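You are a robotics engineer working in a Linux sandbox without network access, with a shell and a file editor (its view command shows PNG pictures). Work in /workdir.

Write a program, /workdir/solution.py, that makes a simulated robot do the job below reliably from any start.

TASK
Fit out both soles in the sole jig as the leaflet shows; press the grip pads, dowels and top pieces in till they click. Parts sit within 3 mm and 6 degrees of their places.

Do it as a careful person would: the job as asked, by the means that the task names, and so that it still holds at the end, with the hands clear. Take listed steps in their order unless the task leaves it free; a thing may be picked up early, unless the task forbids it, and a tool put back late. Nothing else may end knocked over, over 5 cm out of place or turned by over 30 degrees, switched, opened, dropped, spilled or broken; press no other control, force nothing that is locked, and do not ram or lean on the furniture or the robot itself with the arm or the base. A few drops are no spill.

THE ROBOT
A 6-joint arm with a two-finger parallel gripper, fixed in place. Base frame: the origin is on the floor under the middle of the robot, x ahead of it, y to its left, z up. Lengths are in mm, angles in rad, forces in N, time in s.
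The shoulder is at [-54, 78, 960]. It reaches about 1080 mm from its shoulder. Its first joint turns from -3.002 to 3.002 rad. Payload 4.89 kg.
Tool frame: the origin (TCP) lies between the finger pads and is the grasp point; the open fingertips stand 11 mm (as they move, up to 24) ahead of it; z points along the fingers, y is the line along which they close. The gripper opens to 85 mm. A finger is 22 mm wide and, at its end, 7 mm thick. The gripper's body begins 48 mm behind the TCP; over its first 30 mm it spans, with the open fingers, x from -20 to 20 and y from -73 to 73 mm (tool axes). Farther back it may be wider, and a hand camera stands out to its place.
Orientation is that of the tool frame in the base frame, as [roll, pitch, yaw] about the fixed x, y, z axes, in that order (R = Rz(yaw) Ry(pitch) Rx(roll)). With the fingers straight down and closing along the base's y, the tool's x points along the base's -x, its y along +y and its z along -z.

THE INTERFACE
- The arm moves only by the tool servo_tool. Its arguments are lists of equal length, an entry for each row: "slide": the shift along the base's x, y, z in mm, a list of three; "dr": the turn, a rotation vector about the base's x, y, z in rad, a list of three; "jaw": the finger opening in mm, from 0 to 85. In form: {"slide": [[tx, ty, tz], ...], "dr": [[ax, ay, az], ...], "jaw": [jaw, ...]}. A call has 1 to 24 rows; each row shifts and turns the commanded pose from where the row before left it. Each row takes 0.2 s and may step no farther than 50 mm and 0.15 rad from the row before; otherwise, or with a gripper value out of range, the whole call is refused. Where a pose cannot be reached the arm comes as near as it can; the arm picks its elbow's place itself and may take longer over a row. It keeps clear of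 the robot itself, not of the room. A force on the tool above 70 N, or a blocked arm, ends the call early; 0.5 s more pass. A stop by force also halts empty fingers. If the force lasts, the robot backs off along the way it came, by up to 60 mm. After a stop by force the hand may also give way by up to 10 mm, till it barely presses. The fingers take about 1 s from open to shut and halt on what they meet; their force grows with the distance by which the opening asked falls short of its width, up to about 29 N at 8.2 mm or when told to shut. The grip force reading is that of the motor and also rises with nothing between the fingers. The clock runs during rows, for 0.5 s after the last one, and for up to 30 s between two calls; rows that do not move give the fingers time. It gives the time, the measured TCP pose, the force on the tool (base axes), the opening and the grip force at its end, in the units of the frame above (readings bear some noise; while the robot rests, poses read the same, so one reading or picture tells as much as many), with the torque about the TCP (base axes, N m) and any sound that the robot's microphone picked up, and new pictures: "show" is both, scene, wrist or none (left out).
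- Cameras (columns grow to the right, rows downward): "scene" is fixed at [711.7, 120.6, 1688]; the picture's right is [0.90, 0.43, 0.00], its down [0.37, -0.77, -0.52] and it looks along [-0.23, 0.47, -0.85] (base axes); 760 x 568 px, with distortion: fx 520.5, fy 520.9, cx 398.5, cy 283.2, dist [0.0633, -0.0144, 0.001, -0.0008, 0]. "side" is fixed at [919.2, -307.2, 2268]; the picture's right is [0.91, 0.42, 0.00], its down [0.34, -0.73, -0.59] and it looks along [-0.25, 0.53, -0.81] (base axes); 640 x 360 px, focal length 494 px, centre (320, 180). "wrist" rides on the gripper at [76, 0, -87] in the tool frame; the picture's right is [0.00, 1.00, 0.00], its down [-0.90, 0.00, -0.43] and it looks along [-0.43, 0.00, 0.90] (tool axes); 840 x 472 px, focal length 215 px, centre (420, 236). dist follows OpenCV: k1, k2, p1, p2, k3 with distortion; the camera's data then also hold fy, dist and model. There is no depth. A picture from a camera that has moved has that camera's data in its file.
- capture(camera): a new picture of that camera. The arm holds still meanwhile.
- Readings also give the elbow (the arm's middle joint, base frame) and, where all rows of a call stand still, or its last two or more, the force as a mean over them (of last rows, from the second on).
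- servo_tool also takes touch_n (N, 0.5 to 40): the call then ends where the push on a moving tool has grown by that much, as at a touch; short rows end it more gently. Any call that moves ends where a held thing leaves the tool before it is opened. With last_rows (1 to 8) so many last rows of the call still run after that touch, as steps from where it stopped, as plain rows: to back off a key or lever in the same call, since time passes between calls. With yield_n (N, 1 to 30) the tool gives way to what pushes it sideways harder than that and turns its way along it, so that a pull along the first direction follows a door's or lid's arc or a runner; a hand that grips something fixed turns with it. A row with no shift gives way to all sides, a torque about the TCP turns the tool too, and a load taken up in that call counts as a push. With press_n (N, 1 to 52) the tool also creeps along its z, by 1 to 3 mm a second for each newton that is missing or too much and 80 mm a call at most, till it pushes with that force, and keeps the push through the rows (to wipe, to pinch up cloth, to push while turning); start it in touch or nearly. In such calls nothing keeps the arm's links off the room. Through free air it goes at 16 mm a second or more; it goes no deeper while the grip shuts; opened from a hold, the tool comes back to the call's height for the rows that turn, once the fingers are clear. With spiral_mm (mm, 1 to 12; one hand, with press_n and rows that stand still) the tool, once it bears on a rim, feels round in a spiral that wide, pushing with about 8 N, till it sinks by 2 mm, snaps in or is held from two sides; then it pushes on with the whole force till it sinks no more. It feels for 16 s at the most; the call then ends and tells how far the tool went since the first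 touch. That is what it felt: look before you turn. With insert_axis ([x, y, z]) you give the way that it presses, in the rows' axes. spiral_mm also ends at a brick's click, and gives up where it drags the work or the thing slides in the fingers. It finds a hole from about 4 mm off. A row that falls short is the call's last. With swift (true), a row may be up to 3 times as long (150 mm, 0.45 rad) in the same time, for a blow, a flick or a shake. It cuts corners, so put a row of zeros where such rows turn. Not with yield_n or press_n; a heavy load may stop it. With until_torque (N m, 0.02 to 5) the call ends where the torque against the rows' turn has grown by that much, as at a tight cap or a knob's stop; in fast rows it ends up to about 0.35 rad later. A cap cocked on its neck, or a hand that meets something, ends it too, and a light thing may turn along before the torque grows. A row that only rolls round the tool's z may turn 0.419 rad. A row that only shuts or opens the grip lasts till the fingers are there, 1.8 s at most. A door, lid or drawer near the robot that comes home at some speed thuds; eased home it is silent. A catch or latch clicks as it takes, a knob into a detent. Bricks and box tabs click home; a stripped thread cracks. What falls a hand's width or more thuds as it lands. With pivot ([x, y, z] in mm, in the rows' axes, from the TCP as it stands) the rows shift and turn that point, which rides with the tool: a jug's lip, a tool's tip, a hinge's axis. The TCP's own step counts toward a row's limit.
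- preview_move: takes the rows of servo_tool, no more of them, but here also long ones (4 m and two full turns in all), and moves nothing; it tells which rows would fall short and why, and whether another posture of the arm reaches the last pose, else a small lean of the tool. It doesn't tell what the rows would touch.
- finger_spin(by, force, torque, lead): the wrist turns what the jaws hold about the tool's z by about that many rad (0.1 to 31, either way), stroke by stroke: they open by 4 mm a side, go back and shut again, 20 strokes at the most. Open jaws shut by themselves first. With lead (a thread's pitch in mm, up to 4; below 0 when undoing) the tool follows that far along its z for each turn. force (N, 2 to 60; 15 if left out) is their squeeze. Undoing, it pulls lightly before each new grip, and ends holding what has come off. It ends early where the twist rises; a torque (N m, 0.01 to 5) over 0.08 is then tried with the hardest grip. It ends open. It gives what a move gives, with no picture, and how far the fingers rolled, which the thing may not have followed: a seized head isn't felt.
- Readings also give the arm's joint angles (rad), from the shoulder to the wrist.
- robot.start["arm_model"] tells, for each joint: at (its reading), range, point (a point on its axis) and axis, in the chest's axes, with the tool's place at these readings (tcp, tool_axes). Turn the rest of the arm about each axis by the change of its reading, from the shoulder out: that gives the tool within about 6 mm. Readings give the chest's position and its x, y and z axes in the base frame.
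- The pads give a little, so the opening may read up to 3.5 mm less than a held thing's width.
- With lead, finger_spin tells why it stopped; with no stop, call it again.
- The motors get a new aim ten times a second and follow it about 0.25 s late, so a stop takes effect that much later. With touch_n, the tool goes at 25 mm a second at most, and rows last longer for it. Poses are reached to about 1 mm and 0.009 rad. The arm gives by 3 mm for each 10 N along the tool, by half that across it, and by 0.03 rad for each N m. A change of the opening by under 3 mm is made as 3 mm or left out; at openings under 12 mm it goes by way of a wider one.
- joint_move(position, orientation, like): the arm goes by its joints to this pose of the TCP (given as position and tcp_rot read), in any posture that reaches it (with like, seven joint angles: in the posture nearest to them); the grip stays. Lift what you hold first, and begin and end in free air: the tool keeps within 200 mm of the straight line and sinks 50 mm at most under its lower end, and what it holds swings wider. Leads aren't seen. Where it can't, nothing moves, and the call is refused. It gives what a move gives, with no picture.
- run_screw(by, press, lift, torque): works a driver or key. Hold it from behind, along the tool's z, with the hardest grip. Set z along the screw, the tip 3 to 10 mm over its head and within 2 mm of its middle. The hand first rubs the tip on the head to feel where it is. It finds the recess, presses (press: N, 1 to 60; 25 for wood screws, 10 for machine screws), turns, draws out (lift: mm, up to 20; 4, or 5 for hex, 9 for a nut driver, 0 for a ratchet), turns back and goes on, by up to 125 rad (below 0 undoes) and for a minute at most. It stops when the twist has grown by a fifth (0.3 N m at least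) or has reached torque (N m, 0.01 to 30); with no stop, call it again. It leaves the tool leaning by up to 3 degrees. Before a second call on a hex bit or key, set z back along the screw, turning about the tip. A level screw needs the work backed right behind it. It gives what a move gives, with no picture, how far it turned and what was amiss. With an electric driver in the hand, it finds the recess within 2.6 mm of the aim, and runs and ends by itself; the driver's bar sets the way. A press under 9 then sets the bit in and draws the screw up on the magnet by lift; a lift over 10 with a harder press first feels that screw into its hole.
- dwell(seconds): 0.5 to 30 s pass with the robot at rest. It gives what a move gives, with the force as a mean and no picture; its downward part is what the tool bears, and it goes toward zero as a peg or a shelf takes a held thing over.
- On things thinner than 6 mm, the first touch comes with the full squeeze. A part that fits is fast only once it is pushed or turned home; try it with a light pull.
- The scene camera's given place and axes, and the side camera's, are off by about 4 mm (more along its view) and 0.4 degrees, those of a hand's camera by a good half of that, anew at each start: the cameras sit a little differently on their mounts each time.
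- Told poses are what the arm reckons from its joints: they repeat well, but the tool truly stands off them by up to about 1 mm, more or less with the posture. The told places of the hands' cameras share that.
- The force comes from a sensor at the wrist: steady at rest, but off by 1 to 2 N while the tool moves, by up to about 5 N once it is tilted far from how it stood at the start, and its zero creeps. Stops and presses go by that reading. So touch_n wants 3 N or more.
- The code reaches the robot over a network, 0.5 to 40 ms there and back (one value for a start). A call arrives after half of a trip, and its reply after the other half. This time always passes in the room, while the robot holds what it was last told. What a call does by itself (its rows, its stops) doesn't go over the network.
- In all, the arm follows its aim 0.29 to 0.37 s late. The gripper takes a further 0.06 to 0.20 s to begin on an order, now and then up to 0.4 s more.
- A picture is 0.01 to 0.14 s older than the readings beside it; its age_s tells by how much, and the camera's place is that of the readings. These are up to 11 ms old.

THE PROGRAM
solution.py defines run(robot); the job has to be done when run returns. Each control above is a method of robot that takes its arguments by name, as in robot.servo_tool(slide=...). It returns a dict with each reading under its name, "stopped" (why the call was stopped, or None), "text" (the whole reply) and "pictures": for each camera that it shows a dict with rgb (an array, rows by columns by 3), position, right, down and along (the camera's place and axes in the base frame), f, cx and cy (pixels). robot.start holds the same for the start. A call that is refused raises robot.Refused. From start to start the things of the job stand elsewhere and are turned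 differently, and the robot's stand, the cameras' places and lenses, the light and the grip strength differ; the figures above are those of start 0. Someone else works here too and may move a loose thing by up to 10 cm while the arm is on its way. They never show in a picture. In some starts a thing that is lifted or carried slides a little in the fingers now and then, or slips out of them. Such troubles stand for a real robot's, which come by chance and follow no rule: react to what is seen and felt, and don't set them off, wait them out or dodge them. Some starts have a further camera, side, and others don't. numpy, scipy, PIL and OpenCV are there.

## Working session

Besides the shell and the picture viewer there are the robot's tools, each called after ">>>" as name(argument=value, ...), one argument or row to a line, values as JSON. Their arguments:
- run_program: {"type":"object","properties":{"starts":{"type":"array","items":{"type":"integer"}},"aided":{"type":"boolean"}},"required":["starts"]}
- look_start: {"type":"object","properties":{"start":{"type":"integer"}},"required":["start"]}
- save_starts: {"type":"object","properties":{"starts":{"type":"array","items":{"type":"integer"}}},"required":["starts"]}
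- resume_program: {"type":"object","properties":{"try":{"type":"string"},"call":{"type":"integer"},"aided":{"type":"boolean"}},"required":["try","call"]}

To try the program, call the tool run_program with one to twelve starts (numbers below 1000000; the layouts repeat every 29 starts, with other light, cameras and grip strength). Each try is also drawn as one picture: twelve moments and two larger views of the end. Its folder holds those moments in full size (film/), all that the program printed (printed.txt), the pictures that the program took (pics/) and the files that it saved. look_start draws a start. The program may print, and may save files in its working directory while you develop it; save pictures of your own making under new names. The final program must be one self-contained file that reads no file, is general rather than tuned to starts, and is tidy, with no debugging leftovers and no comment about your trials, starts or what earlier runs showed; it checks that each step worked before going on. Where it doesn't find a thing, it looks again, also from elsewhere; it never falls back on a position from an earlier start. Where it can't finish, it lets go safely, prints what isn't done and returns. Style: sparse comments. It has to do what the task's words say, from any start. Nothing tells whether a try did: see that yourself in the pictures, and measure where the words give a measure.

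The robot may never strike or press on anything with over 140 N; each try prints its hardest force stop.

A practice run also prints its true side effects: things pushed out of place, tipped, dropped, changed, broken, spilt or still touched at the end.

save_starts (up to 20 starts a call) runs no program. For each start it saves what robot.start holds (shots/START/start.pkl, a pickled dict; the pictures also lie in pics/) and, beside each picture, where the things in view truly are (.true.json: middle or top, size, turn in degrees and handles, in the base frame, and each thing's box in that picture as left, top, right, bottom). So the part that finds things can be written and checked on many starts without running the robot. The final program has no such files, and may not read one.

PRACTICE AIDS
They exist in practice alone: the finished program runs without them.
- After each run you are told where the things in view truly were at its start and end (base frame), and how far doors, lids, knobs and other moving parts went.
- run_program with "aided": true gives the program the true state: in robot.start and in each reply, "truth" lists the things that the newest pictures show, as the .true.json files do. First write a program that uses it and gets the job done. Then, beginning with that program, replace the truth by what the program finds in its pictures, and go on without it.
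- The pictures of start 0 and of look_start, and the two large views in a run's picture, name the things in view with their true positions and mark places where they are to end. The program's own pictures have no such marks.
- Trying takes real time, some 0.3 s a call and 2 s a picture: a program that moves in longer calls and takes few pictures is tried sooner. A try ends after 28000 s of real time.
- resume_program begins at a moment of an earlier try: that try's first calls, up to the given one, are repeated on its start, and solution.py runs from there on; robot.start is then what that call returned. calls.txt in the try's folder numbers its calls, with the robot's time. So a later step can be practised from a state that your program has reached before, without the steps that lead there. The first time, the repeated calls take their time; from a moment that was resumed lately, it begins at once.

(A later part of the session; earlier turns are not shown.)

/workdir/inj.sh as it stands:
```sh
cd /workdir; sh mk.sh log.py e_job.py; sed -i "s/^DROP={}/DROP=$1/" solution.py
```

```bash
cd /workdir; sed -n 1,400p src/e_job.py
```

```text
# ---------------------------------------------------------------- the leaflet

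class Step:
    """One part and its seat on a sole. Heights are of the part's top, over the top of a sole in the jig."""

    def __init__(self, shape, side, seat, stored, entry, depth, grips):
        self.shape, self.side, self.seat = shape, side, flat(*seat)
        self.stored, self.entry = stored, entry  # as laid out; when it first meets its seat
        self.rim = entry - seat[2]
        self.entered = 4.2 if shape in (PAD, DOWEL) else 2.4  # nearer to its seat than this, it has gone in
        self.depth, self.grips = depth, grips  # fingertips under its top; (x, turn) of its grips
        self.width = shape.breadth(0, grips[0][0])[1]
        self.is_sole, self.is_dowel = shape is SOLES[side], shape is DOWEL
        self.is_rubber = shape in (PAD, TOP)
        self.clicks = self.is_rubber or self.is_dowel
        self.height = 12 if shape is PAD else shape.thick
        self.name = shape.name if self.is_sole else f"{shape.name} on the {SOLES[side].name}"


def leaflet():
    sides, across = (LEFT, RIGHT), np.pi / 2
    steps = [Step(SOLES[s], s, (0, 0, 0), 0, 8, 16, [(-30, 0)]) for s in sides]
    steps += [Step(PAD, s, (PAD_X, s * PAD_Y, 6), -6, 12, 5, [(0, 0)]) for s in sides]
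    steps += [Step(DOWEL, s, (x, 0, 22), 5, 29, 11, [(0, 0), (0, across)]) for s in sides for x in DOWEL_X]
    for layer, lift in enumerate((DARK, PALE, TAN), 1):
        steps += [Step(lift, s, (HEEL_X, 0, 6 * layer), -6, 28, 5, [(6, 0), (0, across)]) for s in sides]
    return steps + [Step(TOP, s, (HEEL_X, 0, 27), -3, 31, 7.3, [(4, 0), (0, across)]) for s in sides]


# ---------------------------------------------------------------- grasp planning

Grasp = collections.namedtuple("Grasp", "purpose cost tool width depth least part margin", defaults=(0,))
TO_FIT, TO_FLIP, TO_MOVE = "fit", "flip", "move"


class Attempts:
    """The grasps tried on one part; since it was last gripped, how many missed and what the fingers met."""

    def __init__(self):
        self.grasps, self.misses, self.bumps = [], 0, []

    def like(self, tool):
        return sum(np.allclose(tool[:3, :3], other[:3, :3], atol=0.2) for other in self.grasps)

    def bumped(self, tool, opening):
        tips = [tool @ flat(0, side * (opening / 2 + 3.5), tip_reach(opening)) for side in (1, -1)]
        self.bumps += [(box(0, 0, 40, 12), at_height(T, min(tip[2, 3] for tip in tips))) for T in tips]


class Relief:
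    """Height map of what is known to stand round a point."""

    HALF = 220

    def __init__(self, centre, floor, things):
        self.origin = centre[:2] - self.HALF
        self.map = np.full((2 * self.HALF, 2 * self.HALF), floor, np.float32)
        for outline, T in sorted(things, key=lambda thing: thing[1][2, 3]):
            polygon = outline @ T[:2, :2].T + T[:2, 3] - self.origin
            cv2.fillPoly(self.map, [np.round(polygon).astype(np.int32)], float(max(T[2, 3], floor)))
        self.map = cv2.dilate(self.map, np.ones((3, 3), np.uint8))

    def clearance(self, points):
        x, y = np.clip(np.round(points[:, :2] - self.origin).astype(int), 0, 2 * self.HALF - 1).T
        return float((points[:, 2] - self.map[y, x]).min())


@functools.lru_cache(maxsize=None)
def gripper_points(width, margin):
    """Points all over the gripper, shut on a width and opened by a margin, in the tool frame."""
    blocks = [block((55, 97), (-45, 45), (-110, -70)), block((-42, 42), (-42, 42), (-70, -170))]
    points = []
    for corners in blocks + gripper_blocks(width) + gripper_blocks(width + margin):
        a, b = np.triu_indices(len(corners), 1)
        points += [corners[a] * t + corners[b] * (1 - t) for t in np.linspace(0, 1, 7)]
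    return np.vstack(points)


def grip_pose(shape, T, turn, x, depth, pitch):
    """The tool's pose and opening with the fingertips so deep beside a part."""
    middle, width = shape.breadth(turn, x)
    tips = T @ flat(yaw=turn) @ hand_down((x, middle, 11 * abs(np.sin(pitch)) - depth), 0, pitch)
    return tips @ flat(z=-tip_reach(min(width, 85))), width


def leans(tool):
    return tool[2, 2] > -0.8


def lies_down(step, T):
    return step.is_dowel and abs(T[2, 2]) < 0.7


def face_down(step, T):
    return not step.is_dowel and T[2, 2] < 0


def lying_frame(T, end):
    """The frame on top of a lying dowel's middle, x towards one of its ends."""
    x = end * T[:3, 2]
    y = unit(np.cross(UP, x))
    frame = T @ flat(z=-14.5)
    frame[:3, :3] = np.c_[x, y, np.cross(x, y)]
    return frame @ flat(z=4)


# ---------------------------------------------------------------- the job

ALL_ROUND = np.radians(np.arange(0, 360, 10))
NEARLY = np.radians(np.arange(-10, 11, 2))
SLIDE = (20, 20, 0, 0, 0, 0)
SLANT = 0.75  # the hand's lean when it takes a dowel that lies down
FLIP_FROM, FLIP_TO = -1.13, 0.8  # its leans when it takes a part that lies face down, and sets it down
FLIP_TURN = -2.1  # its heading in the jig's frame, where there is room for the first of these
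LEANS = [np.zeros(3)] + [tilt * np.array([np.cos(a), np.sin(a), 0]) for tilt in (0.35, 0.7)
                         for a in np.radians(np.arange(0, 360, 45))]


class Job:
    def __init__(self, robot):
        self.robot, self.hand = robot, Hand(robot)
        self.mount = inv(self.hand.tool) @ View(robot.start["pictures"]["wrist"]).camera
        self.level = BENCH_Z + 32  # top of a sole in the jig
        self.jig = self.white = self.sole_stand = None
        self.todo, self.done = leaflet(), []
        self.soles, self.leads, self.stands = {}, {}, []

    # ------------------------------------------------------------ looking

    @property
    def cruise(self):
        return self.level + 78

    def look(self):
        tool = self.hand.tool
        view = View(self.hand.picture("wrist"), tool @ self.mount)
        view.hide_gripper(tool, self.hand.opening)
        return view

    def look_down(self, point, rise=0.0, turn=0.0):
        """A picture with the camera straight above a point."""
        T = hand_down((0, 0, 0), yaw_of(self.jig) + turn)
        T = at_height(shifted(T, point - (T @ self.mount)[:3, 3]), self.cruise + rise)
        self.hand.travel(self.hand.within_reach(T), self.cruise)
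        return self.look()

    def match(self, view, shape, plane, half, step, yaws, count=1):
        return candidates(view, shape, plane, half, step, yaws,
                          lambda rgb: likeness(rgb, self.white, shape.colour), count)

    # ------------------------------------------------------------ the jig

    def find_jig(self):
        hand = self.hand
        pictures, home = self.robot.start["pictures"].values(), hand.tool
        for swing in (0.5, -0.5, 1.0, -1.0, None):
            score, self.jig = max((spot_jig(View(p)) for p in pictures), key=lambda found: found[0])
            if score > 0.3:
                view = self.look_down(apply(self.jig, (-30, 0, 0)), rise=60)
                score, self.jig = candidates(view, JIG, self.jig, 120, 2, np.r_[NEARLY, NEARLY + np.pi], blueness)[0]
                if score > 0.35:
                    return view
            if swing is not None:
                hand.travel(flat(yaw=swing) @ home, home[2, 3])
                pictures = [hand.picture(camera) for camera in ("scene", "wrist")]
        raise Trouble("the jig was not found")

    def set_up(self):
        """Find the jig, feel its height, and calibrate the hand camera on its rests."""
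        hand = self.hand
        view = self.find_jig()
        rgb, seen = view.plan(self.jig @ flat(z=-20), 220, 4)
        brightness = rgb[seen].sum(axis=1)
        self.white = np.median(rgb[seen][brightness > np.percentile(brightness, 60)], axis=0)
        shots = [(view, hand.tool)]
        for x, y, turn in ((-10, 40, -1.3), (-40, -130, 0), (-40, 130, 0), (-10, -40, 1.3)):
            shots.append((self.look_down(apply(self.jig, (x, y, 0)), turn=turn), hand.tool))
        hand.jaw = 20
        hand.travel(self.jig @ hand_down((-87, -NEST_Y, 36), 0), self.cruise)
        if not hand.push(-UP * 22, 3, 0.95):
            raise Trouble("the jig's rests were not felt")
        hand.rest()
        rests = hand.tool[2, 3] - tip_reach(hand.opening)
        self.level = rests + 10
        m0 = self.mount  #dbg
        self.mount, self.jig, share = calibrate(shots, self.mount, at_height(self.jig, rests))
        d = inv(m0) @ self.mount; self.robot.note('jig', desc(self.jig), share, 'level', self.level, 'mount', d[:3, 3], Rot.from_matrix(d[:3, :3]).as_rotvec() * 1e3, self.white)  #dbg
        if share < 0.5:
            raise Trouble("the jig could not be measured")

    def nest(self, side):
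        return at_height(self.jig @ flat(0, side * NEST_Y), self.level)

    def seat(self, step):
        return (self.nest(step.side) if step.is_sole else self.soles[step.side]) @ step.seat

    def fitted(self, which=lambda step: True):
        return [(step.shape, self.seat(step)) for step in self.done if which(step)]

    def tallest(self):
        return self.level + max([5] + [step.seat[2, 3] for step in self.done])

    def obstacles(self, near):
        """Outlines with their poses: the jig, what is fitted, and the parts and stands on the board."""
        things = [(box(0, 0, 290, 270), at_height(self.jig, self.level - 24))]
        things += [(outline, self.jig) for outline in JIG.outlines]
        things += [(circle(x, side * y, 4), self.nest(side) @ flat(z=-2)) for side in SOLES for x, y in NEST_PINS]
        loose = [(shape, T) for shape, leads in self.leads.items() for T in leads if shape not in SOLES.values()]
        things += [(shape.outlines[0], T) for shape, T in self.fitted() + loose
                   if np.linalg.norm(T[:3, 3] - near) > 12 or T[2, 3] < near[2] - 5]
        return things + self.stands

    # ------------------------------------------------------------ finding a part

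    def overview(self, spot):
        self.hand.jaw = 85
        return self.look_down(spot - 90 * self.jig[:3, 0], rise=110)

    def survey(self, spot, step):
        """Note where the parts lie that are laid out round a spot."""
        view = self.overview(spot).without(self.fitted())
        for other in {s.shape: s for s in self.todo if s.is_sole == step.is_sole}.values():
            plane = flat(spot[0], spot[1], self.level + other.stored)
            yaws, pitch, count = ([0], 1.0, 4) if other.is_dowel else (ALL_ROUND, 2.5, 2)
            found = self.match(view, other.shape, plane, 220, pitch, yaws, count)
            self.robot.note('survey', other.shape.name, [(round(s, 2), T[:2, 3].round().tolist()) for s, T in found])  #dbg
            self.leads[other.shape] = [T for score, T in found if score > (0.22 if other.is_dowel else 0.3)]
        self.update_leads([view])
        if not (step.is_sole or self.stands):
            self.map_board()

    def map_board(self):
        """Infer the parts board and its stands from the parts laid out on it."""
        parts = [(shape, T) for shape, leads in self.leads.items() for T in leads if shape not in SOLES.values()]
        if len(parts) > 2:
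            points = np.vstack([apply(T, shape.points)[:, :2] for shape, T in parts])
            centre, size, angle = cv2.minAreaRect(points.astype(np.float32))
            self.stands = [(box(0, 0, size[0] + 28, size[1] + 28), flat(*centre, self.level - 24, np.radians(angle)))]
            self.stands += [(box(0, 0, 32, 32), at_height(T, self.level - (16 if shape is DOWEL else 12)))
                            for shape, T in parts]

    def inspect(self, step, lead):
        """The exact pose of a part that is laid out near the lead, or None."""
        for _ in range(3):
            self.hand.jaw = step.width + 16
            view = self.look_down(apply(lead, (-55 * step.is_sole, 0, 0))).without(self.fitted())
            if step.is_dowel:
                score, T = self.match(view, DOWEL, lead, 15, 0.5, [0])[0]
                T, share = fit([view], RACKED_DOWEL, flat(*T[:3, 3], yaw_of(self.jig)), SLIDE)
            else:
                score, T = self.match(view, step.shape, lead, 20, 2, ALL_ROUND)[0]
                score, T = self.match(view, step.shape, T, 6, 1, NEARLY)[0]
                T, share = fit([view], step.shape, T)
            self.robot.note('inspect', step.shape.name, score, desc(T), share)  #dbg
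            if score < 0.25 or share < 0.75 or (step.is_sole and fit([view], SOLES[-step.side], T)[1] > share):
                return None
            if np.linalg.norm(T[:2, 3] - lead[:2, 3]) < 25:
                return T
            lead = T

    def examine(self, step, spots):
        """The pose of a part that lies anyhow at one of these spots, from three pictures, or None."""
        shape = LYING_DOWEL if step.is_dowel else step.shape
        self.hand.jaw = 85
        back = 30 * step.is_sole
        views = [self.look_down(spots[1] + self.jig[:3, :3] @ (x - back, y, 0), rise=15 + 2 * back)
                 for x, y in ((-10, 0), (-45, 45), (-45, -45))]
        self.update_leads(views)
        views = [view.without(self.alike(step)) for view in views]
        levels = [(flat(*spot), [self.match(view, shape, flat(*spot), 20, 1.5, ALL_ROUND)[0] for view in views])
                  for spot in spots]
        plane, found = max(levels, key=lambda level: agreement(level[1]))
        centre = triangulate(views, [T[:3, 3] for _, T in found])
        centre[2] = np.clip(centre[2], self.level - 28, self.level + 35)
        if step.is_dowel:
            T, share = self.fit_dowel(views, plane, found, centre)
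        else:
            above = self.fitted(lambda s: self.seat(s)[2, 3] > centre[2] + 6)
            views = [view.without(above) for view in views]
            guesses = [(shape, self.match(views[0], shape, pose(centre, lean), 15, 1.5, ALL_ROUND)[0][1])
                       for lean in LEANS]
            T, share = best_fit(views, guesses, LOOSE)
        self.robot.note('examine', step.shape.name, [round(s, 2) for s, _ in found], centre, desc(T), share, 'in jig', (inv(self.jig) @ T)[:3, 3])  #dbg
        if share < 0.6 or (step.is_sole and fit(views, SOLES[-step.side], T, LOOSE)[1] > share):
            return None
        return step.shape.turned_over(T) if self.shows_underside(step, views, T) else T

    def shows_underside(self, step, views, T):
        """Whether a pad's pegs or a top piece's sockets show as dark spots."""
        if not step.is_rubber:
            return False
        darkness = []
        for view, x in itertools.product(views, (22, -22) if step.shape is PAD else (13, -13)):
            rgb, seen = view.plan(T @ flat(x), 9, 0.5)
            if seen.all():
                grey = cv2.GaussianBlur(rgb.sum(axis=2), (0, 0), 1.5)
                darkness.append(grey[8:-8, 8:-8].min() / np.median(grey))
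        self.robot.note('underside', np.round(darkness, 2))  #dbg
        return bool(darkness) and np.percentile(darkness, 25) < 0.8

    def fit_dowel(self, views, plane, found, centre):
        """Try a dowel lying and standing, at the heights where it can come to rest."""
        i = int(np.argmax([score for score, _ in found]))
        bar, disc = found[i][1], self.match(views[0], DOWEL, plane, 25, 1, [0])[0][1]
        guesses = [(DOWEL, flat(*views[i].on_level(bar[:3, 3], z), yaw_of(bar)) @ flat(d, 0, 4) @ END_OF_LYING)
                   for d in (0, 7, -7) for z in (self.level - 20, self.level - 28, centre[2])]
        lying = best_fit(views, guesses, (20, 20, 20, 0.3, 0.3, 0))
        frame = lying_frame(lying[0], 1)
        support = min((self.level - 32, self.level - 24, self.level), key=lambda z: abs(frame[2, 3] - 8 - z))
        level = flat(*frame[:2, 3], support + 8, yaw_of(frame)) @ END_OF_LYING
        level = fit(views, DOWEL, level, (0, 20, 20, 0.3, 0, 0))
        if level[1] > lying[1] - 0.12:
            lying = level
        guesses = [(peg, flat(*views[0].on_level(disc[:3, 3], self.level + z)))
                   for peg, z in ((DOWEL, 5), (DOWEL, -3), (RACKED_DOWEL, 5), (DOWEL, 24))]
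        standing = best_fit(views, guesses, (20, 20, 20, 0.1, 0.1, 0))
        return standing if standing[1] > max(lying[1], 0.75) else lying

    def update_leads(self, views):
        for shape, leads in self.leads.items():
            for i, lead in enumerate(leads):
                T, share = fit(views, RACKED_DOWEL if shape is DOWEL else shape, lead,
                               SLIDE if shape is DOWEL else LYING, (6, 4, 2, 1.5))
                if share > 0.7:
                    leads[i] = T

    def alike(self, step):
        """Fitted parts that could be taken for this one."""
        return self.fitted(lambda s: s.shape is step.shape or (s.is_sole and (step.is_sole or step.is_dowel)))

    def hunt(self, step, spot):
        """Look round a spot for a part that is not where it was laid out."""
        shape = LYING_DOWEL if step.is_dowel else step.shape
        view = self.overview(spot).without(self.alike(step))
        plane = flat(spot[0], spot[1], self.level - 14)
        found = self.match(view, shape, plane, 220, 1.5 if step.is_dowel else 2.5, ALL_ROUND, 6)
        if step.is_dowel:
            found = sorted(found + self.match(view, DOWEL, plane, 220, 1.0, [0], 6), key=lambda f: -f[0])
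        self.robot.note('hunt', [(round(s, 2), (inv(self.jig) @ T)[:2, 3].round().tolist()) for s, T in found])  #dbg
        known = [T[:2, 3] for T in self.leads.get(step.shape, []) if not step.is_sole]
        tries = 3
        for score, place in found:
            if score < (0.12 if step.is_dowel else 0.22) or not tries:
                return None
            if all(np.linalg.norm(place[:2, 3] - p) > (70 if step.is_sole else 18) for p in known):
                T = self.examine(step, [view.on_level(place[:3, 3], self.level + z) for z in (-22, -8, 6, 20)])
                if T is not None:
                    return T
                known.append(place[:2, 3])
                tries -= 1

    def locate(self, step, lost_at):
        """The part's pose, and whether it is still as it was laid out."""
        if lost_at is not None:
            proud = self.check(step)
            if proud is not None:
                return shifted(self.seat(step), UP * proud), False
            T = self.hunt(step, lost_at)
            if T is not None:
                return T, False
        side = 310 if step.is_sole else -310
        for spot in (None, (-20, side, 0), (70, side, 0), (-20, -side, 0)):
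            if spot is not None:
                self.survey(apply(self.jig, spot), step)
            while self.leads.get(step.shape):
                T = self.inspect(step, self.leads[step.shape].pop(0))
                if T is not None:
                    return T, True
        for x, y in itertools.product((-60, 80), (side, 0, -side)):
            T = self.hunt(step, apply(self.jig, (x, y, 0)))
            if T is not None:
                return T, False
        raise GiveUp(f"the {step.shape.name} was not found")

    # ------------------------------------------------------------ picking

    def seat_for(self, step, hold):
        """The seat, turned to suit the hand where the part's symmetry leaves a choice."""
        seat = self.seat(step)
        tool = seat @ inv(hold)
        if step.is_dowel:
            return seat @ flat(yaw=yaw_of(seat) - leans(tool) * step.side * np.pi / 2 - heading(tool))
        if step.shape is PAD and np.cos(heading(tool) - yaw_of(seat)) < 0:
            return seat @ flat(yaw=np.pi)
        return seat

    def direct_grasps(self, step, T):
        """Ways to take the part so that it can go straight to its seat."""
        if lies_down(step, T):
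            for end in (1, -1):
                frame = lying_frame(T, end)
                tool = frame @ hand_down((2.5, 0, 11 * np.sin(SLANT) - 7.4), 0, -SLANT) @ flat(z=-tip_reach(8))
                yield Grasp(TO_FIT, 0, tool, 8, 7.4, 5.5, frame @ END_OF_LYING)
            return
        for (x, turn), flip, offset, pitch in itertools.product(
                step.grips, (0, np.pi), (0,) if step.is_dowel else (0, 7, -7, 14, -14),
                (0, 0.1, 0.2, 0.3, 0.4, 0.5, 0.6, -0.2, -0.4)):
            cost = abs(pitch) * (1 if step.is_sole else 4) + abs(offset) / 12 + turn / 2
            tool, width = grip_pose(step.shape, T, turn + flip, x * np.cos(flip) + offset, step.depth, pitch)
            yield Grasp(TO_FIT, cost, tool, width, step.depth, min(0.55 * step.depth, 4.5), T)
```

```bash
cd /workdir; sed -n 400,800p src/e_job.py
```

```text
            yield Grasp(TO_FIT, cost, tool, width, step.depth, min(0.55 * step.depth, 4.5), T)

    def flip_grasps(self, step, T):
        """Ways to take a part from low down at its side, so that the hand can tip it over."""
        for (x, turn), flip in itertools.product(step.grips, (0, np.pi)):
            tool, width = grip_pose(step.shape, T, turn + flip, x * np.cos(flip) - 7, step.depth, FLIP_FROM)
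            yield Grasp(TO_FLIP, turn / 2, tool, width, step.depth, 0.8 * step.depth, T)

    def rough_grasps(self, step, T):
        """Ways to take a part that lies awkwardly, only to move it into the open."""
        shape, frame = (LYING_DOWEL, lying_frame(T, 1)) if lies_down(step, T) else (step.shape, T)
        depth = 7.4 if shape is LYING_DOWEL else step.depth
        for turn, offset in itertools.product(ALL_ROUND, (0, 5, -5, 10, -10)):
            tool, width = grip_pose(shape, frame, turn, offset + step.grips[0][0] * np.cos(turn), depth, 0)
            if 6 < width < 81:
                cost = 3 + abs(offset) / 8 + 2 * abs(np.sin(2 * turn))
                yield Grasp(TO_MOVE, cost, tool, width, depth, min(0.7 * depth, 5), T)

    def plan_grasp(self, step, T, tried, obstacles):
        """The best grasp that the arm reaches and that leaves room for the fingers, or None."""
        hand = self.hand
        floor = self.level - 32 if step.is_sole else apply(T, step.shape.corners())[:, 2].min()
        first_choice = self.flip_grasps if face_down(step, T) else self.direct_grasps
        if T[2, 2] < 0 and not lies_down(step, T):
            T = step.shape.turned_over(T)
        relief = Relief(T[:3, 3], floor, obstacles)
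        plans = []
        for grasp in itertools.chain(first_choice(step, T), self.rough_grasps(step, T)):
            if grasp.purpose == TO_MOVE and any(plan.cost < 3 or plan.purpose == TO_FLIP for plan in plans):
                break
            tools = [grasp.tool]
            if grasp.purpose == TO_FIT:
                hold = inv(grasp.tool) @ grasp.part
                tools.append(self.seat_for(step, hold) @ inv(hold))
            turns = [abs(hand.wrist_turn(t)) for t in tools]
            if max(turns) > 2.85 or min(hand.spare_reach(shifted(t, UP * 35)) for t in tools) < 3:
                continue
            if leans(grasp.tool) and not hand.reaches(grasp.tool, self.cruise):
                continue
            cost = grasp.cost + 0.1 * sum(turns) + 2 * (1 + grasp.tool[2, 2])
            cost += 0.1 * np.sin(heading(grasp.tool) - yaw_of(self.jig))
            cost += 1.5 * tried.misses * (grasp.purpose == TO_FIT)
            for margin, price in ((16, 0), (7, 0.4)):
                margin = min(margin, 85 - grasp.width)
                rise = max(0.0, 0.6 - relief.clearance(apply(grasp.tool, gripper_points(grasp.width, margin))))
                if grasp.depth - rise >= grasp.least:
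                    plans.append(grasp._replace(cost=cost + price + 3 * rise / grasp.depth,
                                                tool=shifted(grasp.tool, UP * rise), margin=margin))
        return min(plans, key=lambda plan: plan.cost + 1.5 * tried.like(plan.tool), default=None)

    def pick(self, step, T, laid_out, tried):
        """Take the part. Gives its pose in the tool frame."""
        hand = self.hand
        known = self.obstacles(T[:3, 3])
        plans = (self.plan_grasp(step, T, tried, obstacles) for obstacles in (known + tried.bumps, known, []))
        plan = next(filter(None, plans), None)
        if plan is None:
            raise GiveUp(f"the {step.shape.name} lies out of reach")
        self.robot.note('plan', *[(round(p.cost, 2), desc(inv(p.part) @ p.tool), p.width, p.margin, p.purpose) for p in [plan]]) if plan.cost > .3 else 0  #dbg
        grasp, width, upside_down, T = plan.tool, plan.width, face_down(step, T), plan.part
        tips = apply(grasp, (0, 0, tip_reach(width)))[2]
        way = UP - grasp[:3, 1] * grasp[2, 1]
        way *= (tips - max(self.tallest(), T[2, 3]) - 6 - 11 * abs(grasp[2, 0])) / way[2]
        hand.jaw = width + plan.margin
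        hand.travel(shifted(grasp, -way), self.cruise)
        tried.grasps.append(grasp)
        if laid_out:
            seen, share = fit([self.look()], RACKED_DOWEL if step.is_dowel else step.shape, T,
                              SLIDE if step.is_dowel else LYING)
            self.robot.note('pregrasp', desc(inv(T) @ seen), share)  #dbg
            if share < 0.7 or np.linalg.norm(seen[:3, 3] - T[:3, 3]) > 1.5:
                raise Trouble("it is not where it was seen")
        hand.line_up(shifted(grasp, -way))
        way = way + UP * (grasp[2, 3] - hand.tool[2, 3] - way[2])
        tried.misses += 1
        if hand.push(way, 5, 5) and hand.tool[2, 3] > grasp[2, 3] + 1.5:
            tried.bumped(hand.tool, hand.opening)
            raise Trouble("the fingers met something")
        hand.rest(1)
        held = hand.grip(0)
        least = step.width - 2.5 if plan.purpose == TO_MOVE else width
        if not (least - 2.5 - 5.5 * step.is_rubber < held < width + 2.5 and hand.loaded):
            raise Trouble("the grip missed")
        tried.misses, tried.bumps = 0, []
        if plan.purpose == TO_FLIP:
            raise Awkward("it lies face down", -np.pi / 2, FLIP_TO)
        if plan.purpose == TO_MOVE:
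            turn = FLIP_TURN if upside_down else -np.pi / 2 * (step.is_dowel and held > 18)
            raise Awkward("it has to be laid in the open first", turn)
        self.robot.note('hold', (inv(grasp) @ hand.tool)[:3, 3])  #dbg
        return inv(hand.tool) @ T

    def dislodge(self, step, T):
        """Draw a wedged part up its slope with the fingertips."""
        hand = self.hand
        T = lying_frame(T, 1) if lies_down(step, T) else step.shape.turned_over(T) if T[2, 2] < 0 else T
        uphill = -unit(T[:3, 2] * (1, 1, 0) + 0.05 * hand.outward())
        hand.jaw = 0
        hand.travel(hand_down(T[:3, 3] + UP * (tip_reach(0) + 18), yaw_of(self.jig)), self.cruise)
        if hand.push(-UP * 24, 4):
            hand.send([np.r_[3 * uphill, 0, 0, 0]] * (14 if step.is_sole else 8), press_n=6)

    # ------------------------------------------------------------ fitting

    def still_held(self, width):
        if abs(self.hand.opening - width) > 5.5:
            raise Trouble("it slipped out")

    def sight(self, step, hold):
        """Measure how the part sits in the fingers."""
        hand = self.hand
        view, expected = self.look(), hand.tool @ hold
        axis = int(abs(hold[1, 1]) > 0.7)
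        shape = HELD_DOWEL if step.is_dowel else step.shape
        if step.is_rubber:
            shape = shape.squeezed(axis, hand.opening)
        slides = [(shape, shifted(expected, hand.tool[:3, 0] * d)) for d in (0, 3, -3, 6, -6)]
        axes = hold[:3, :3].T
        T, share = best_fit([view], slides, SLIDE if step.is_dowel else LYING, (4, 3, 2, 1.5, 1.5), axes)
        if step.is_dowel:
            slid = fit([view], shape, T, (20, 20, 0, 0, 0.2, 0), axes=axes)
        else:
            tips = hand.tool @ flat(z=tip_reach(hand.opening) - 2)
            turned = [tips @ pose((d, 0, 0), (0, a, 0)) @ inv(tips) @ expected for a, d in itertools.product(
                sorted(np.linspace(-0.24, 0.24, 9 if step.is_sole else 5), key=abs), (0, 4, -4, 8, -8))]
            slid = best_fit([view], [(shape, guess) for guess in [T] + turned], LOOSE,
                            possible=lambda part: tilt_of(inv(expected) @ part) < 0.27)
        self.robot.note('held', desc(inv(expected) @ T), share)  #dbg
        self.robot.note('loose', desc(inv(expected) @ slid[0]), slid[1])  #dbg
        if slid[1] > share + 0.08:
            T, share = slid
        if step.is_dowel:
            return inv(hand.tool) @ T if share > 0.65 else hold
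        if share < 0.62:
            raise Awkward("it lies askew in the fingers")
        return inv(hand.tool) @ T

    def gap(self, step, hold):
        """How far the held part is above its seat."""
        self.robot.note('err', desc(inv(self.seat_for(step, hold)) @ self.hand.tool @ hold))  #dbg
        return (self.hand.tool @ hold)[2, 3] - self.seat(step)[2, 3]

    def bring(self, step, hold, width, look_again):
        """Carry the part to just over its seat. Gives its pose in the tool frame."""
        hand = self.hand
        carry = max(self.tallest() + step.height, self.level + step.entry) + (25 if step.is_sole else 8)
        hover = at_height(self.seat_for(step, hold), carry) @ inv(hold)
        lowest = apply(hand.tool @ hold, step.shape.corners())[:, 2].min()
        swing = 25 * (hover[2, :3] @ hand.tool[2, :3] < 0.98)
        height = max(hover[2, 3], hand.tool[2, 3] + self.tallest() + 8 - lowest) + swing
        if look_again and not step.is_sole:  # the sole may have been nudged
            over_waist = (apply(self.soles[step.side], (-30, 0, 0)) - (hover @ self.mount)[:3, 3]) * (1, 1, 0)
            hand.travel(hand.within_reach(shifted(hover, over_waist + UP * 25)), height)
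            self.robot.note('again', step.shape.name)  #dbg
            self.track_sole(step.side, self.look().without([(step.shape, hand.tool @ hold)]))
        aside = -self.jig[:3, 1] * step.side * NEST_Y * step.is_dowel  # a dowel doesn't show against its sole
        hand.travel(shifted(hover, aside), height)
        self.still_held(width)
        hold = self.sight(step, hold)
        start = shifted(self.seat_for(step, hold), UP * (step.rim + 3)) @ inv(hold)
        hand.go(*[shifted(start, UP * (carry - self.level - step.entry - 3))] * step.is_dowel, start)
        hand.line_up(start, apply(hold, (0, 0, -step.height)))
        self.still_held(width)
        self.gap(step, hold)  #dbg
        return hold

    def insert(self, step, hold, laid_out):
        """Set the held part on its seat, press it in if it clicks, and let go."""
        hand = self.hand
        width, clicks = hand.opening, hand.clicks

        def settled():
            hand.rest(1)
            self.still_held(width)
            return self.gap(step, hold)

        for trial in range(4):
            hold = self.bring(step, hold, width, trial > 0 or not laid_out)
            hand.push(-UP * (step.rim + 8), 5)
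            gap = touched = settled()
            if trial > 1 and gap > step.rim - 1.5:
                hand.rest(24, press_n=12, spiral_mm=5, insert_axis=[0, 0, -1])
                gap = settled()
            if step.clicks and hand.clicks <= clicks and (step.is_dowel or gap < step.entered):
                hand.bear_down(18, 26)
                gap = settled()
            elif trial and gap > step.entered:
                hand.push(-UP * (gap + 4), 10)
                gap = settled()
            if step.is_dowel and not laid_out and hand.clicks <= clicks and gap < 1.5:
                hand.go(shifted(hand.tool, UP * 15))
                raise Awkward("it does not click this way round", -step.side * np.pi / 2, -SLANT)
            if hand.clicks > clicks or gap < step.entered:
                break
            if step.is_dowel or touched > step.rim + 1:  # the touch tells its height better than the picture
                ray = (hand.tool @ hold)[:3, 3] - (hand.tool @ self.mount)[:3, 3]
                hold = inv(hand.tool) @ shifted(hand.tool @ hold, ray * (step.rim - touched) / ray[2])
        self.let_go(width + 14)

    def let_go(self, jaw):
        hand = self.hand
        hand.ease()
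        hand.grip(jaw)
        hand.go(shifted(hand.tool, -hand.tool[:3, 2] * 25), settle=0)

    def press(self, step, force):
        """Press on the part with the fingertips."""
        hand = self.hand
        hand.jaw = 0 if step.is_dowel else 20
        seat = self.seat(step) @ flat(-30 * step.is_sole)
        above = step.rim + 5
        start = seat @ hand_down((0, 0, tip_reach(hand.jaw) + above), 0)
        hand.travel(start, self.cruise)
        hand.line_up(start)
        felt = hand.push(-UP * (above + 4), 4)
        if felt:
            hand.bear_down(force / 1.6, force)
        self.robot.note('pressed', hand.tool[2, 3] - tip_reach(hand.jaw) - seat[2, 3])  #dbg
        hand.ease()
        hand.send([np.r_[UP * 20, 0, 0, 0]])
        if not felt:
            raise Trouble("it was not felt on its seat")

    def plugged(self, step, view):
        """Whether a dowel's hole, seen from above, no longer looks dark."""
        hole = at_height(self.seat(step), self.level)
        inner, outer = (np.median(view.sample(view.project(apply(hole, np.c_[circle(0, 0, r), np.zeros(20)]))[None]))
                        for r in (2, 9))
        self.robot.note('plugged', inner / outer)  #dbg
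        return inner > 0.8 * outer

    def track_sole(self, side, view):
        """Follow a sole that may have crept in its nest."""
        bare = view.without(self.fitted(lambda s: not s.is_sole))
        sole, share = fit([bare], SOLES[side], self.soles[side], LYING, (5, 4, 3, 2, 1.5))
        self.robot.note('sole', desc(inv(self.soles[side]) @ sole), share)  #dbg
        if share > 0.7:
            self.soles[side] = sole
        return share > 0.7

    def check(self, step):
        """How far the part stands above its seat; None if it is not seen there."""
        view = self.look_down(apply(self.seat(step), (-55 * step.is_sole, 0, 0)))
        if not step.is_sole:
            self.track_sole(step.side, view.without([(step.shape, self.seat(step))]))
        if step.is_dowel:
            return 0.0 if self.plugged(step, view) else None
        T, share = fit([view], step.shape, self.seat(step), LEVEL)
        off = inv(self.seat(step)) @ T
        score = self.match(view, step.shape, T, 2, 1, [0])[0][0]
        self.robot.note('check', score, desc(off), share)  #dbg
        if share < 0.55 or score < 0.3 or self.shows_underside(step, [view], T):
            return None
        if np.hypot(*off[:2, 3]) > 2.6 or abs(yaw_of(off)) > 0.08 or off[2, 3] < -3.5:
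            return None
        if step.is_sole:
            self.soles[step.side] = at_height(T, self.level)
        return off[2, 3]

    def finish(self, step, clicks):
        """Make sure that a part that has been let go on its seat is home."""
        hand = self.hand
        proud = self.check(step)
        if proud is None:
            raise Trouble("it is not on its seat")
        if step.clicks:
            for force in (32, 40):
                if hand.clicks <= clicks:
                    self.press(step, force)
            if hand.clicks <= clicks:
                raise Trouble("it did not click")
        elif proud > 2:
            self.press(step, 10)
            proud = self.check(step)
            if proud is None or proud > 2:
                raise Trouble("it does not lie flat")

    def on_seat(self, step, T):
        off = inv(self.seat(step)) @ T
        turn = 0 if step.is_dowel else np.sin(yaw_of(off)) if step.shape is PAD else yaw_of(off)
        return np.hypot(*off[:2, 3]) < 1.5 and abs(turn) < 0.05 and tilt_of(off) < 0.12 and off[2, 3] < step.rim - 1.5

    def carry_aside(self, step, turn, pitch):
        """Bring the held part over the bench before the jig; a sole, over its stand."""
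        if step.is_sole:
            stand = self.nest(step.side) if self.sole_stand is None else self.sole_stand
            reverse = np.cos(heading(self.hand.tool) - yaw_of(stand)) < 0
            goal = self.hand.within_reach(stand @ hand_down((-25, 0, 65), np.pi * reverse))
        else:
            y = -35 * (pitch == FLIP_TO)  # a part that is tipped over falls towards the hand
            goal = self.jig @ hand_down((-184, y, 65), turn, pitch)
        self.hand.travel(goal, self.tallest() + 65)

    def put_down(self):
        """Lower whatever is in the fingers till it rests, let go and draw back."""
        hand = self.hand
        if hand.loaded:
            hand.push(-UP * (hand.tool[2, 3] - self.level + 20), 4, 3.4)
        self.let_go(hand.opening + 8 if hand.jaw == 0 else hand.jaw)

    def fit_part(self, step):
        hand = self.hand
        lost_at, settled, tried, clicks = None, False, Attempts(), hand.clicks
        for _ in range(14):
            try:
                T, laid_out = self.locate(step, lost_at)
                if not laid_out:
                    lost_at = T[:3, 3]
                elif step.is_sole and self.sole_stand is None:
                    self.sole_stand = T
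                settled = not laid_out and self.on_seat(step, T) and not settled
                if tried.misses > 1 and not settled:
                    tried.misses, tried.bumps = 0, []
                    self.dislodge(step, T)
                    raise Trouble("it lay wedged")
                if not settled:
                    self.insert(step, self.pick(step, T, laid_out, tried), laid_out)
                self.finish(step, clicks)
                return
            except Trouble as trouble:
                print(f"{step.name}: {trouble}; trying again")
                self.robot.note('TROUBLE', str(trouble))  #dbg
                with contextlib.suppress(Trouble):
                    if isinstance(trouble, Awkward):
                        self.carry_aside(step, trouble.turn, trouble.pitch)
                with contextlib.suppress(Trouble):
                    self.put_down()
                if isinstance(trouble, Awkward) and trouble.pitch == -SLANT:  # next, the dowel's other end
                    tried.grasps = [hand.tool] * 4
                if tried.grasps:
                    lost_at = apply(hand.tool, (0, 0, 45))
        raise GiveUp(f"the {step.shape.name} would not go in")

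    def square_up(self, step):
        """See that a finished sole still sits true in its nest, and set it back if not."""
        hand, nest = self.hand, self.nest(step.side)
        for x in (-40, -25, -55, -40):
            view = self.look_down(apply(nest, (x, 0, 0)))
            if self.track_sole(step.side, view):
                T = self.soles[step.side]
            else:
                guesses = [(step.shape, nest @ flat(*d)) for d in block((0, 6), (0, 5, -5), (3, 8))]
                T, share = best_fit([view.without(self.fitted(lambda s: not s.is_sole))], guesses, LOOSE)
                if share < 0.7:
                    continue
            off = inv(nest) @ T
            self.robot.note('final', desc(off))  #dbg
            if np.linalg.norm(off[:3, 3]) < 1.8 and abs(yaw_of(off)) < 0.02:
                return
            with contextlib.suppress(Trouble):
                rise = UP * (1 + 2.5 * max(off[2, 3], 0))
                goal = shifted(nest, rise) @ inv(self.pick(step, T, False, Attempts()))
                hand.go(shifted(hand.tool, rise), goal)
                hand.line_up(goal)
            self.put_down()
        raise GiveUp(f"the {step.name} does not sit true in the jig")

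    def work(self):
        self.set_up()
        while self.todo:
            self.robot.note('=====', self.todo[0].name); self.robot.step(self)  #dbg
            self.fit_part(self.todo[0])
            self.done.append(self.todo.pop(0))
        for step in self.done[:2]:
            self.square_up(step)

    def withdraw(self):
        hand = self.hand
        if hand.loaded:
            self.put_down()
        hand.go(hand.within_reach(at_height(hand.tool, max(hand.tool[2, 3], self.cruise + 120))))


def run(robot):
    robot = Logged(robot)  #dbg
    job = Job(robot)
    try:
        job.work()
    except (GiveUp, Trouble, robot.Refused) as reason:
        print(f"Stopped: {reason}. Not done: {'; '.join(step.name for step in job.todo) or 'the last check'}")
    finally:  #dbg
        robot.save()  #dbg
    with contextlib.suppress(Trouble, robot.Refused):
        job.withdraw()
```

```bash
cd /workdir; cat src/log.py; sh inj.sh "{'lift':.3,'pad':.5,'top':.5,'sole':.4,'dowel':.15,'span':(0.1,1.1),'square':1}"; grep -n "^DROP" solution.py; cat sm3.sh
```

```text
import pickle,time as _t
DROP={}
class Logged:
    def __init__(s,robot):
        s._r=robot;s.start=robot.start;s.Refused=robot.Refused;s.rec=[];s.f=open('log.txt','w');s.n=0;s.armed=False;s.want=False;s.lost=False
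        s.rng=np.random.default_rng(int(abs(robot.start['pictures']['wrist']['rgb'].astype(int).sum()))+DROP.get('seed',0))
    def __getattr__(s,name):
        def call(**k):
            if name=='servo_tool' and s.armed:
                s.armed=False;n=len(k['slide']);lo,hi=DROP.get('span',(0,1.15));i=min(int(2+s.rng.uniform(lo,hi)*(n-2)),n,21);w=s.job.hand.opening
                z=[[0,0,0]]*3;k=dict(k,slide=(k['slide']+z)[:i+3],dr=(k['dr']+z)[:i+3],jaw=[0.]*i+[min(85,w+12)]*3)
                s.note('INJECT',i,n);call(**k);o=dict(call(slide=z,dr=z,jaw=[0.]*3,show='none'));o['stopped']='injected';s.lost=True;return o
            o=getattr(s._r,name)(**k);s.n+=1
            r={a:b for a,b in o.items() if a!='pictures'}
            r['pictures']={c:{a:b for a,b in p.items() if a!='rgb'} for c,p in o.get('pictures',{}).items()}
            s.rec.append((name,k,r))
            if name=='capture':
                s.f.write(f"{s.n} capture {k}\n");s.truth=o.get('truth')
            elif name=='preview_move': s.f.write(f"{s.n} preview {o['text'][:150]}\n")
            else:
                std=('time_s','position','tcp_rot','ft_force','ft_torque','gripper_width','grasp_force','joint','elbow','chest')
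                extra=[l for l in o['text'].split('\n') if not l.startswith(std)]
                d=np.sum(k['slide'],0).round(1).tolist() if 'slide' in k else ''
                opt={a:b for a,b in k.items() if a not in('slide','dr','jaw','show')}
                s.f.write(f"{s.n} t{o.get('time_s')} {len(k.get('slide',[]))}r {d} j{k.get('jaw',[''])[-1]} {opt or ''} -> {o.get('position')} F{o.get('ft_force')} w{o.get('gripper_width')} g{o.get('grasp_force')} {' / '.join(extra)}\n")
            s.f.flush();return o
        return call
    def step(s,job):
        s.job=job;nm=job.todo[0].shape.name;s.lost=False
        s.want=s.rng.random()<max([0]+[p for k,p in DROP.items() if k in nm])
        s.invert=any(k in job.todo[0].name for k in DROP.get('flip',[]))
        if 'loc' not in s.__dict__:
            s.loc=job.locate
            def loc(step,lost):
                T,l=s.loc(step,lost)
                return (step.shape.turned_over(T),False) if s.invert else (T,l)
            job.locate=loc
            if DROP.get('square'):
                sq=job.square_up
                def square(step):
                    hand=job.hand;goal=shifted(job.nest(step.side)@flat(2.5,0),UP*(1 if step.side>0 else 12))@inv(job.pick(step,job.soles[step.side],False,Attempts()))
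                    if step.side<0: goal=shifted(goal,job.jig[:3,0]*2+job.jig[:3,1]*3)
                    hand.go(at_height(hand.tool,goal[2,3]),goal);job.put_down();s.note('=====','square');sq(step)
                job.square_up=square
        if s.rng.random()<max([0]+[p for k,p in DROP.get('shove',{}).items() if k in nm]):
            st=job.todo[0];hand=job.hand
            with contextlib.suppress(Trouble):
                T,l=job.locate(st,None)
                if l:
                    job.leads[st.shape].insert(0,T);others=[o for sh,L in job.leads.items() for o in L if o is not T]
                    for _ in range(300):
                        a=s.rng.uniform(0,6.3);d=s.rng.uniform(30,100)*np.array([np.cos(a),np.sin(a),0]);p=apply(inv(job.jig),T[:3,3]+d)
                        if p[0]>-190+60*st.is_sole and abs(p[1])>150 and all(np.linalg.norm((o[:3,3]-T[:3,3]-d)[:2])>(40 if st.is_dowel else 62) for o in others): break
                    job.pick(st,T,l,Attempts());hand.go(shifted(hand.tool,UP*28),hand.within_reach(shifted(hand.tool,UP*28+d)@flat(yaw=s.rng.uniform(-.4,.4))))
                    s.note('SHOVED',apply(inv(job.jig),T[:3,3]).round(),p.round())
            job.put_down()
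        if DROP.get('stop','?') in nm: raise GiveUp('practice ends here')
    truth=None
    def note(s,*a):
        if a[0] in('plugged','examine') and s.truth:
            st=s.job.todo[0];P=s.job.seat(st)[:3,3] if a[0]=='plugged' else a[3];c=[t for t in s.truth if st.shape.name.split()[0] in t['name']]
            if c:
                t=min(c,key=lambda t:np.linalg.norm(np.array(t['centre'])-P))
                if np.linalg.norm(np.array(t['centre'])-P)<50: a=a+('TRUE',apply(inv(s.job.jig),t['centre']).round().tolist(),'tilt',t.get('tilt'))
        if a[0]=='TROUBLE' and 'face down' in a[1]: s.invert=False
        if a[0]==DROP.get('at','hold') and s.want: s.armed=True;s.want=False
        s.f.write('   # '+' '.join(str(np.round(x,2)) if isinstance(x,(float,np.ndarray)) else str(x) for x in a)+'\n');s.f.flush()
    def save(s): pickle.dump((s.rec,{a:b for a,b in s.start.items() if a!='pictures'}),open('rec.pkl','wb'))
def desc(T): return f'{T[:3,3].round(2).tolist()} yaw {np.degrees(yaw_of(T)):.2f} tilt {np.degrees(T[:3,2][:2]).round(2).tolist()}'
np.set_printoptions(precision=2,suppress=True,linewidth=200)
664:DROP={'lift':.3,'pad':.5,'top':.5,'sole':.4,'dowel':.15,'span':(0.1,1.1),'square':1}
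sh sm2.sh "$@" | grep -E '!!|##|SHOV' | sed -e 's/| check 0 [^|]*//g' -e 's/| underside[^|]*//g' -e 's/| hunt \[\(([^)]*)\)[^|]*/| hunt \1 /g' -e 's/| held [^|]*| loose[^|]*/| S /g' -e 's/| check -0[^|]*//g'
```

>>> run_program(
  starts=[41,46,52],
  aided=true,
)

```text
start 41: the program ran to its end; ended at 628 s after 480 calls; force stops 0; side effects: none; picture: runs/042_start41/film.png
truly, at the start (base frame, mm): left sole middle [208.0, 883.0, 767.0], turned 49.0 degrees; dark heel lift middle [540.0, 392.0, 763.0], turned 48.0 degrees; pale heel lift middle [417.0, 392.0, 763.0], turned 48.0 degrees; tan heel lift middle [594.0, 453.0, 763.0], turned 48.0 degrees; right sole middle [119.0, 960.0, 767.0], turned 49.0 degrees; dark heel lift middle [526.0, 515.0, 763.0], turned 48.0 degrees; pale heel lift middle [609.0, 331.0, 763.0], turned 48.0 degrees; tan heel lift middle [486.0, 331.0, 763.0], turned 48.0 degrees; heel dowel middle [636.0, 391.0, 763.0], turned -42.0 degrees; heel dowel middle [662.0, 419.0, 763.0], turned -42.0 degrees; rubber top piece middle [555.0, 270.0, 764.0], turned 48.0 degrees; grip pad middle [605.0, 556.0, 760.0], turned -42.0 degrees; heel dowel middle [665.0, 366.0, 763.0], turned -42.0 degrees; heel dowel middle [690.0, 394.0, 763.0], turned -42.0 degrees; rubber top piece middle [471.0, 453.0, 764.0], turned 48.0 degrees; grip pad middle [695.0, 477.0, 760.0], turned -42.0 degrees
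truly, at the end (base frame, mm): left sole middle [327.0, 711.0, 767.0], turned 45.0 degrees; dark heel lift middle [355.0, 553.0, 775.0], turned 46.0 degrees; pale heel lift middle [264.0, 645.0, 781.0], turned 45.0 degrees; tan heel lift middle [356.0, 553.0, 787.0], turned 46.0 degrees; right sole middle [420.0, 616.0, 767.0], turned 45.0 degrees; dark heel lift middle [263.0, 646.0, 775.0], turned 45.0 degrees; pale heel lift middle [355.0, 553.0, 781.0], turned 46.0 degrees; tan heel lift middle [264.0, 646.0, 787.0], turned 45.0 degrees; rubber top piece middle [264.0, 646.0, 795.0], turned 44.0 degrees; grip pad middle [460.0, 655.0, 772.0], turned 45.0 degrees; rubber top piece middle [355.0, 553.0, 795.0], turned 45.0 degrees; grip pad middle [366.0, 750.0, 772.0], turned 45.0 degrees; leaflet middle [587.0, 886.0, 873.0], turned -41.0 degrees; heel parts board middle [568.0, 424.0, 750.0], turned -42.0 degrees
left sole: injected; trying again
dowel on the right sole: injected; trying again
dowel on the right sole: it does not click this way round; trying again
dark lift on the right sole: injected; trying again
pale lift on the left sole: injected; trying again
tan lift on the left sole: injected; trying again
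top piece on the left sole: injected; trying again

start 46: the program ran to its end; ended at 641 s after 522 calls; force stops 0; side effects: none; picture: runs/042_start46/film.png
truly, at the start (base frame, mm): left sole middle [183.0, 808.0, 767.0], turned 32.0 degrees; dark heel lift middle [538.0, 369.0, 763.0], turned 49.0 degrees; pale heel lift middle [414.0, 368.0, 763.0], turned 49.0 degrees; tan heel lift middle [592.0, 431.0, 763.0], turned 49.0 degrees; right sole middle [121.0, 908.0, 767.0], turned 32.0 degrees; dark heel lift middle [523.0, 492.0, 763.0], turned 49.0 degrees; pale heel lift middle [607.0, 308.0, 763.0], turned 49.0 degrees; tan heel lift middle [484.0, 308.0, 763.0], turned 49.0 degrees; heel dowel middle [634.0, 368.0, 763.0], turned -41.0 degrees; heel dowel middle [659.0, 397.0, 763.0], turned -41.0 degrees; rubber top piece middle [553.0, 247.0, 764.0], turned 49.0 degrees; grip pad middle [602.0, 534.0, 760.0], turned -41.0 degrees; heel dowel middle [663.0, 343.0, 763.0], turned -41.0 degrees; heel dowel middle [688.0, 372.0, 763.0], turned -41.0 degrees; rubber top piece middle [469.0, 430.0, 764.0], turned 49.0 degrees; grip pad middle [692.0, 454.0, 760.0], turned -41.0 degrees
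truly, at the end (base frame, mm): left sole middle [326.0, 710.0, 767.0], turned 45.0 degrees; dark heel lift middle [355.0, 552.0, 775.0], turned 45.0 degrees; pale heel lift middle [263.0, 645.0, 781.0], turned 45.0 degrees; tan heel lift middle [355.0, 552.0, 787.0], turned 45.0 degrees; right sole middle [419.0, 616.0, 767.0], turned 45.0 degrees; dark heel lift middle [263.0, 644.0, 775.0], turned 46.0 degrees; pale heel lift middle [355.0, 552.0, 781.0], turned 45.0 degrees; tan heel lift middle [263.0, 645.0, 787.0], turned 45.0 degrees; rubber top piece middle [263.0, 645.0, 795.0], turned 45.0 degrees; grip pad middle [459.0, 654.0, 772.0], turned 46.0 degrees; rubber top piece middle [355.0, 552.0, 795.0], turned 46.0 degrees; grip pad middle [364.0, 750.0, 772.0], turned 45.0 degrees; leaflet middle [664.0, 808.0, 873.0], turned -48.0 degrees; heel parts board middle [566.0, 401.0, 750.0], turned -41.0 degrees; sole rest middle [150.0, 857.0, 751.0], turned -58.0 degrees
left sole: injected; trying again
grip pad on the right sole: injected; trying again
dowel on the right sole: stopped in row 4: the held thing left the tool; trying again
dark lift on the left sole: injected; trying again
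pale lift on the left sole: injected; trying again
top piece on the right sole: injected; trying again

start 52: the program ran to its end; ended at 457 s after 352 calls; force stops 0; side effects: none; picture: runs/042_start52/film.png
truly, at the start (base frame, mm): left sole middle [198.0, 888.0, 767.0], turned 31.0 degrees; dark heel lift middle [617.0, 497.0, 763.0], turned 42.0 degrees; pale heel lift middle [494.0, 510.0, 763.0], turned 42.0 degrees; tan heel lift middle [677.0, 552.0, 763.0], turned 42.0 degrees; right sole middle [138.0, 989.0, 767.0], turned 31.0 degrees; dark heel lift middle [615.0, 620.0, 763.0], turned 42.0 degrees; pale heel lift middle [679.0, 429.0, 763.0], turned 42.0 degrees; tan heel lift middle [556.0, 442.0, 763.0], turned 42.0 degrees; heel dowel middle [712.0, 486.0, 763.0], turned -48.0 degrees; heel dowel middle [740.0, 512.0, 763.0], turned -48.0 degrees; rubber top piece middle [618.0, 374.0, 764.0], turned 42.0 degrees; grip pad middle [698.0, 654.0, 760.0], turned -48.0 degrees; heel dowel middle [738.0, 458.0, 763.0], turned -48.0 degrees; heel dowel middle [766.0, 483.0, 763.0], turned -48.0 degrees; rubber top piece middle [554.0, 565.0, 764.0], turned 42.0 degrees; grip pad middle [780.0, 565.0, 760.0], turned -48.0 degrees
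truly, at the end (base frame, mm): left sole middle [396.0, 780.0, 767.0], turned 45.0 degrees; dark heel lift middle [617.0, 497.0, 763.0], turned 42.0 degrees; pale heel lift middle [494.0, 510.0, 763.0], turned 42.0 degrees; tan heel lift middle [677.0, 552.0, 763.0], turned 42.0 degrees; right sole middle [490.0, 686.0, 767.0], turned 45.0 degrees; dark heel lift middle [615.0, 620.0, 763.0], turned 42.0 degrees; pale heel lift middle [679.0, 429.0, 763.0], turned 42.0 degrees; tan heel lift middle [556.0, 442.0, 763.0], turned 42.0 degrees; heel dowel middle [323.0, 706.0, 779.0], turned 131.0 degrees; heel dowel middle [417.0, 638.0, 776.0], turned -104.0 degrees; rubber top piece middle [618.0, 374.0, 764.0], turned 42.0 degrees; grip pad middle [435.0, 819.0, 772.0], turned 45.0 degrees; heel dowel middle [342.0, 724.0, 779.0], turned -48.0 degrees; heel dowel middle [435.0, 631.0, 779.0], turned -14.0 degrees; rubber top piece middle [554.0, 565.0, 764.0], turned 42.0 degrees; grip pad middle [529.0, 725.0, 772.0], turned 46.0 degrees
left sole: injected; trying again
right sole: injected; trying again
right sole: the fingers met something; trying again
right sole: stopped in row 9: the held thing left the tool; trying again
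grip pad on the right sole: injected; trying again
dowel on the left sole: injected; trying again
dowel on the right sole: injected; trying again
Stopped: the dowel lies out of reach. Not done: dowel on the right sole; dark lift on the left sole; dark lift on the right sole; pale lift on the left sole; pale lift on the right sole; tan lift on the left sole; tan lift on the right sole; top piece on the left sole; top piece on the right sole
```

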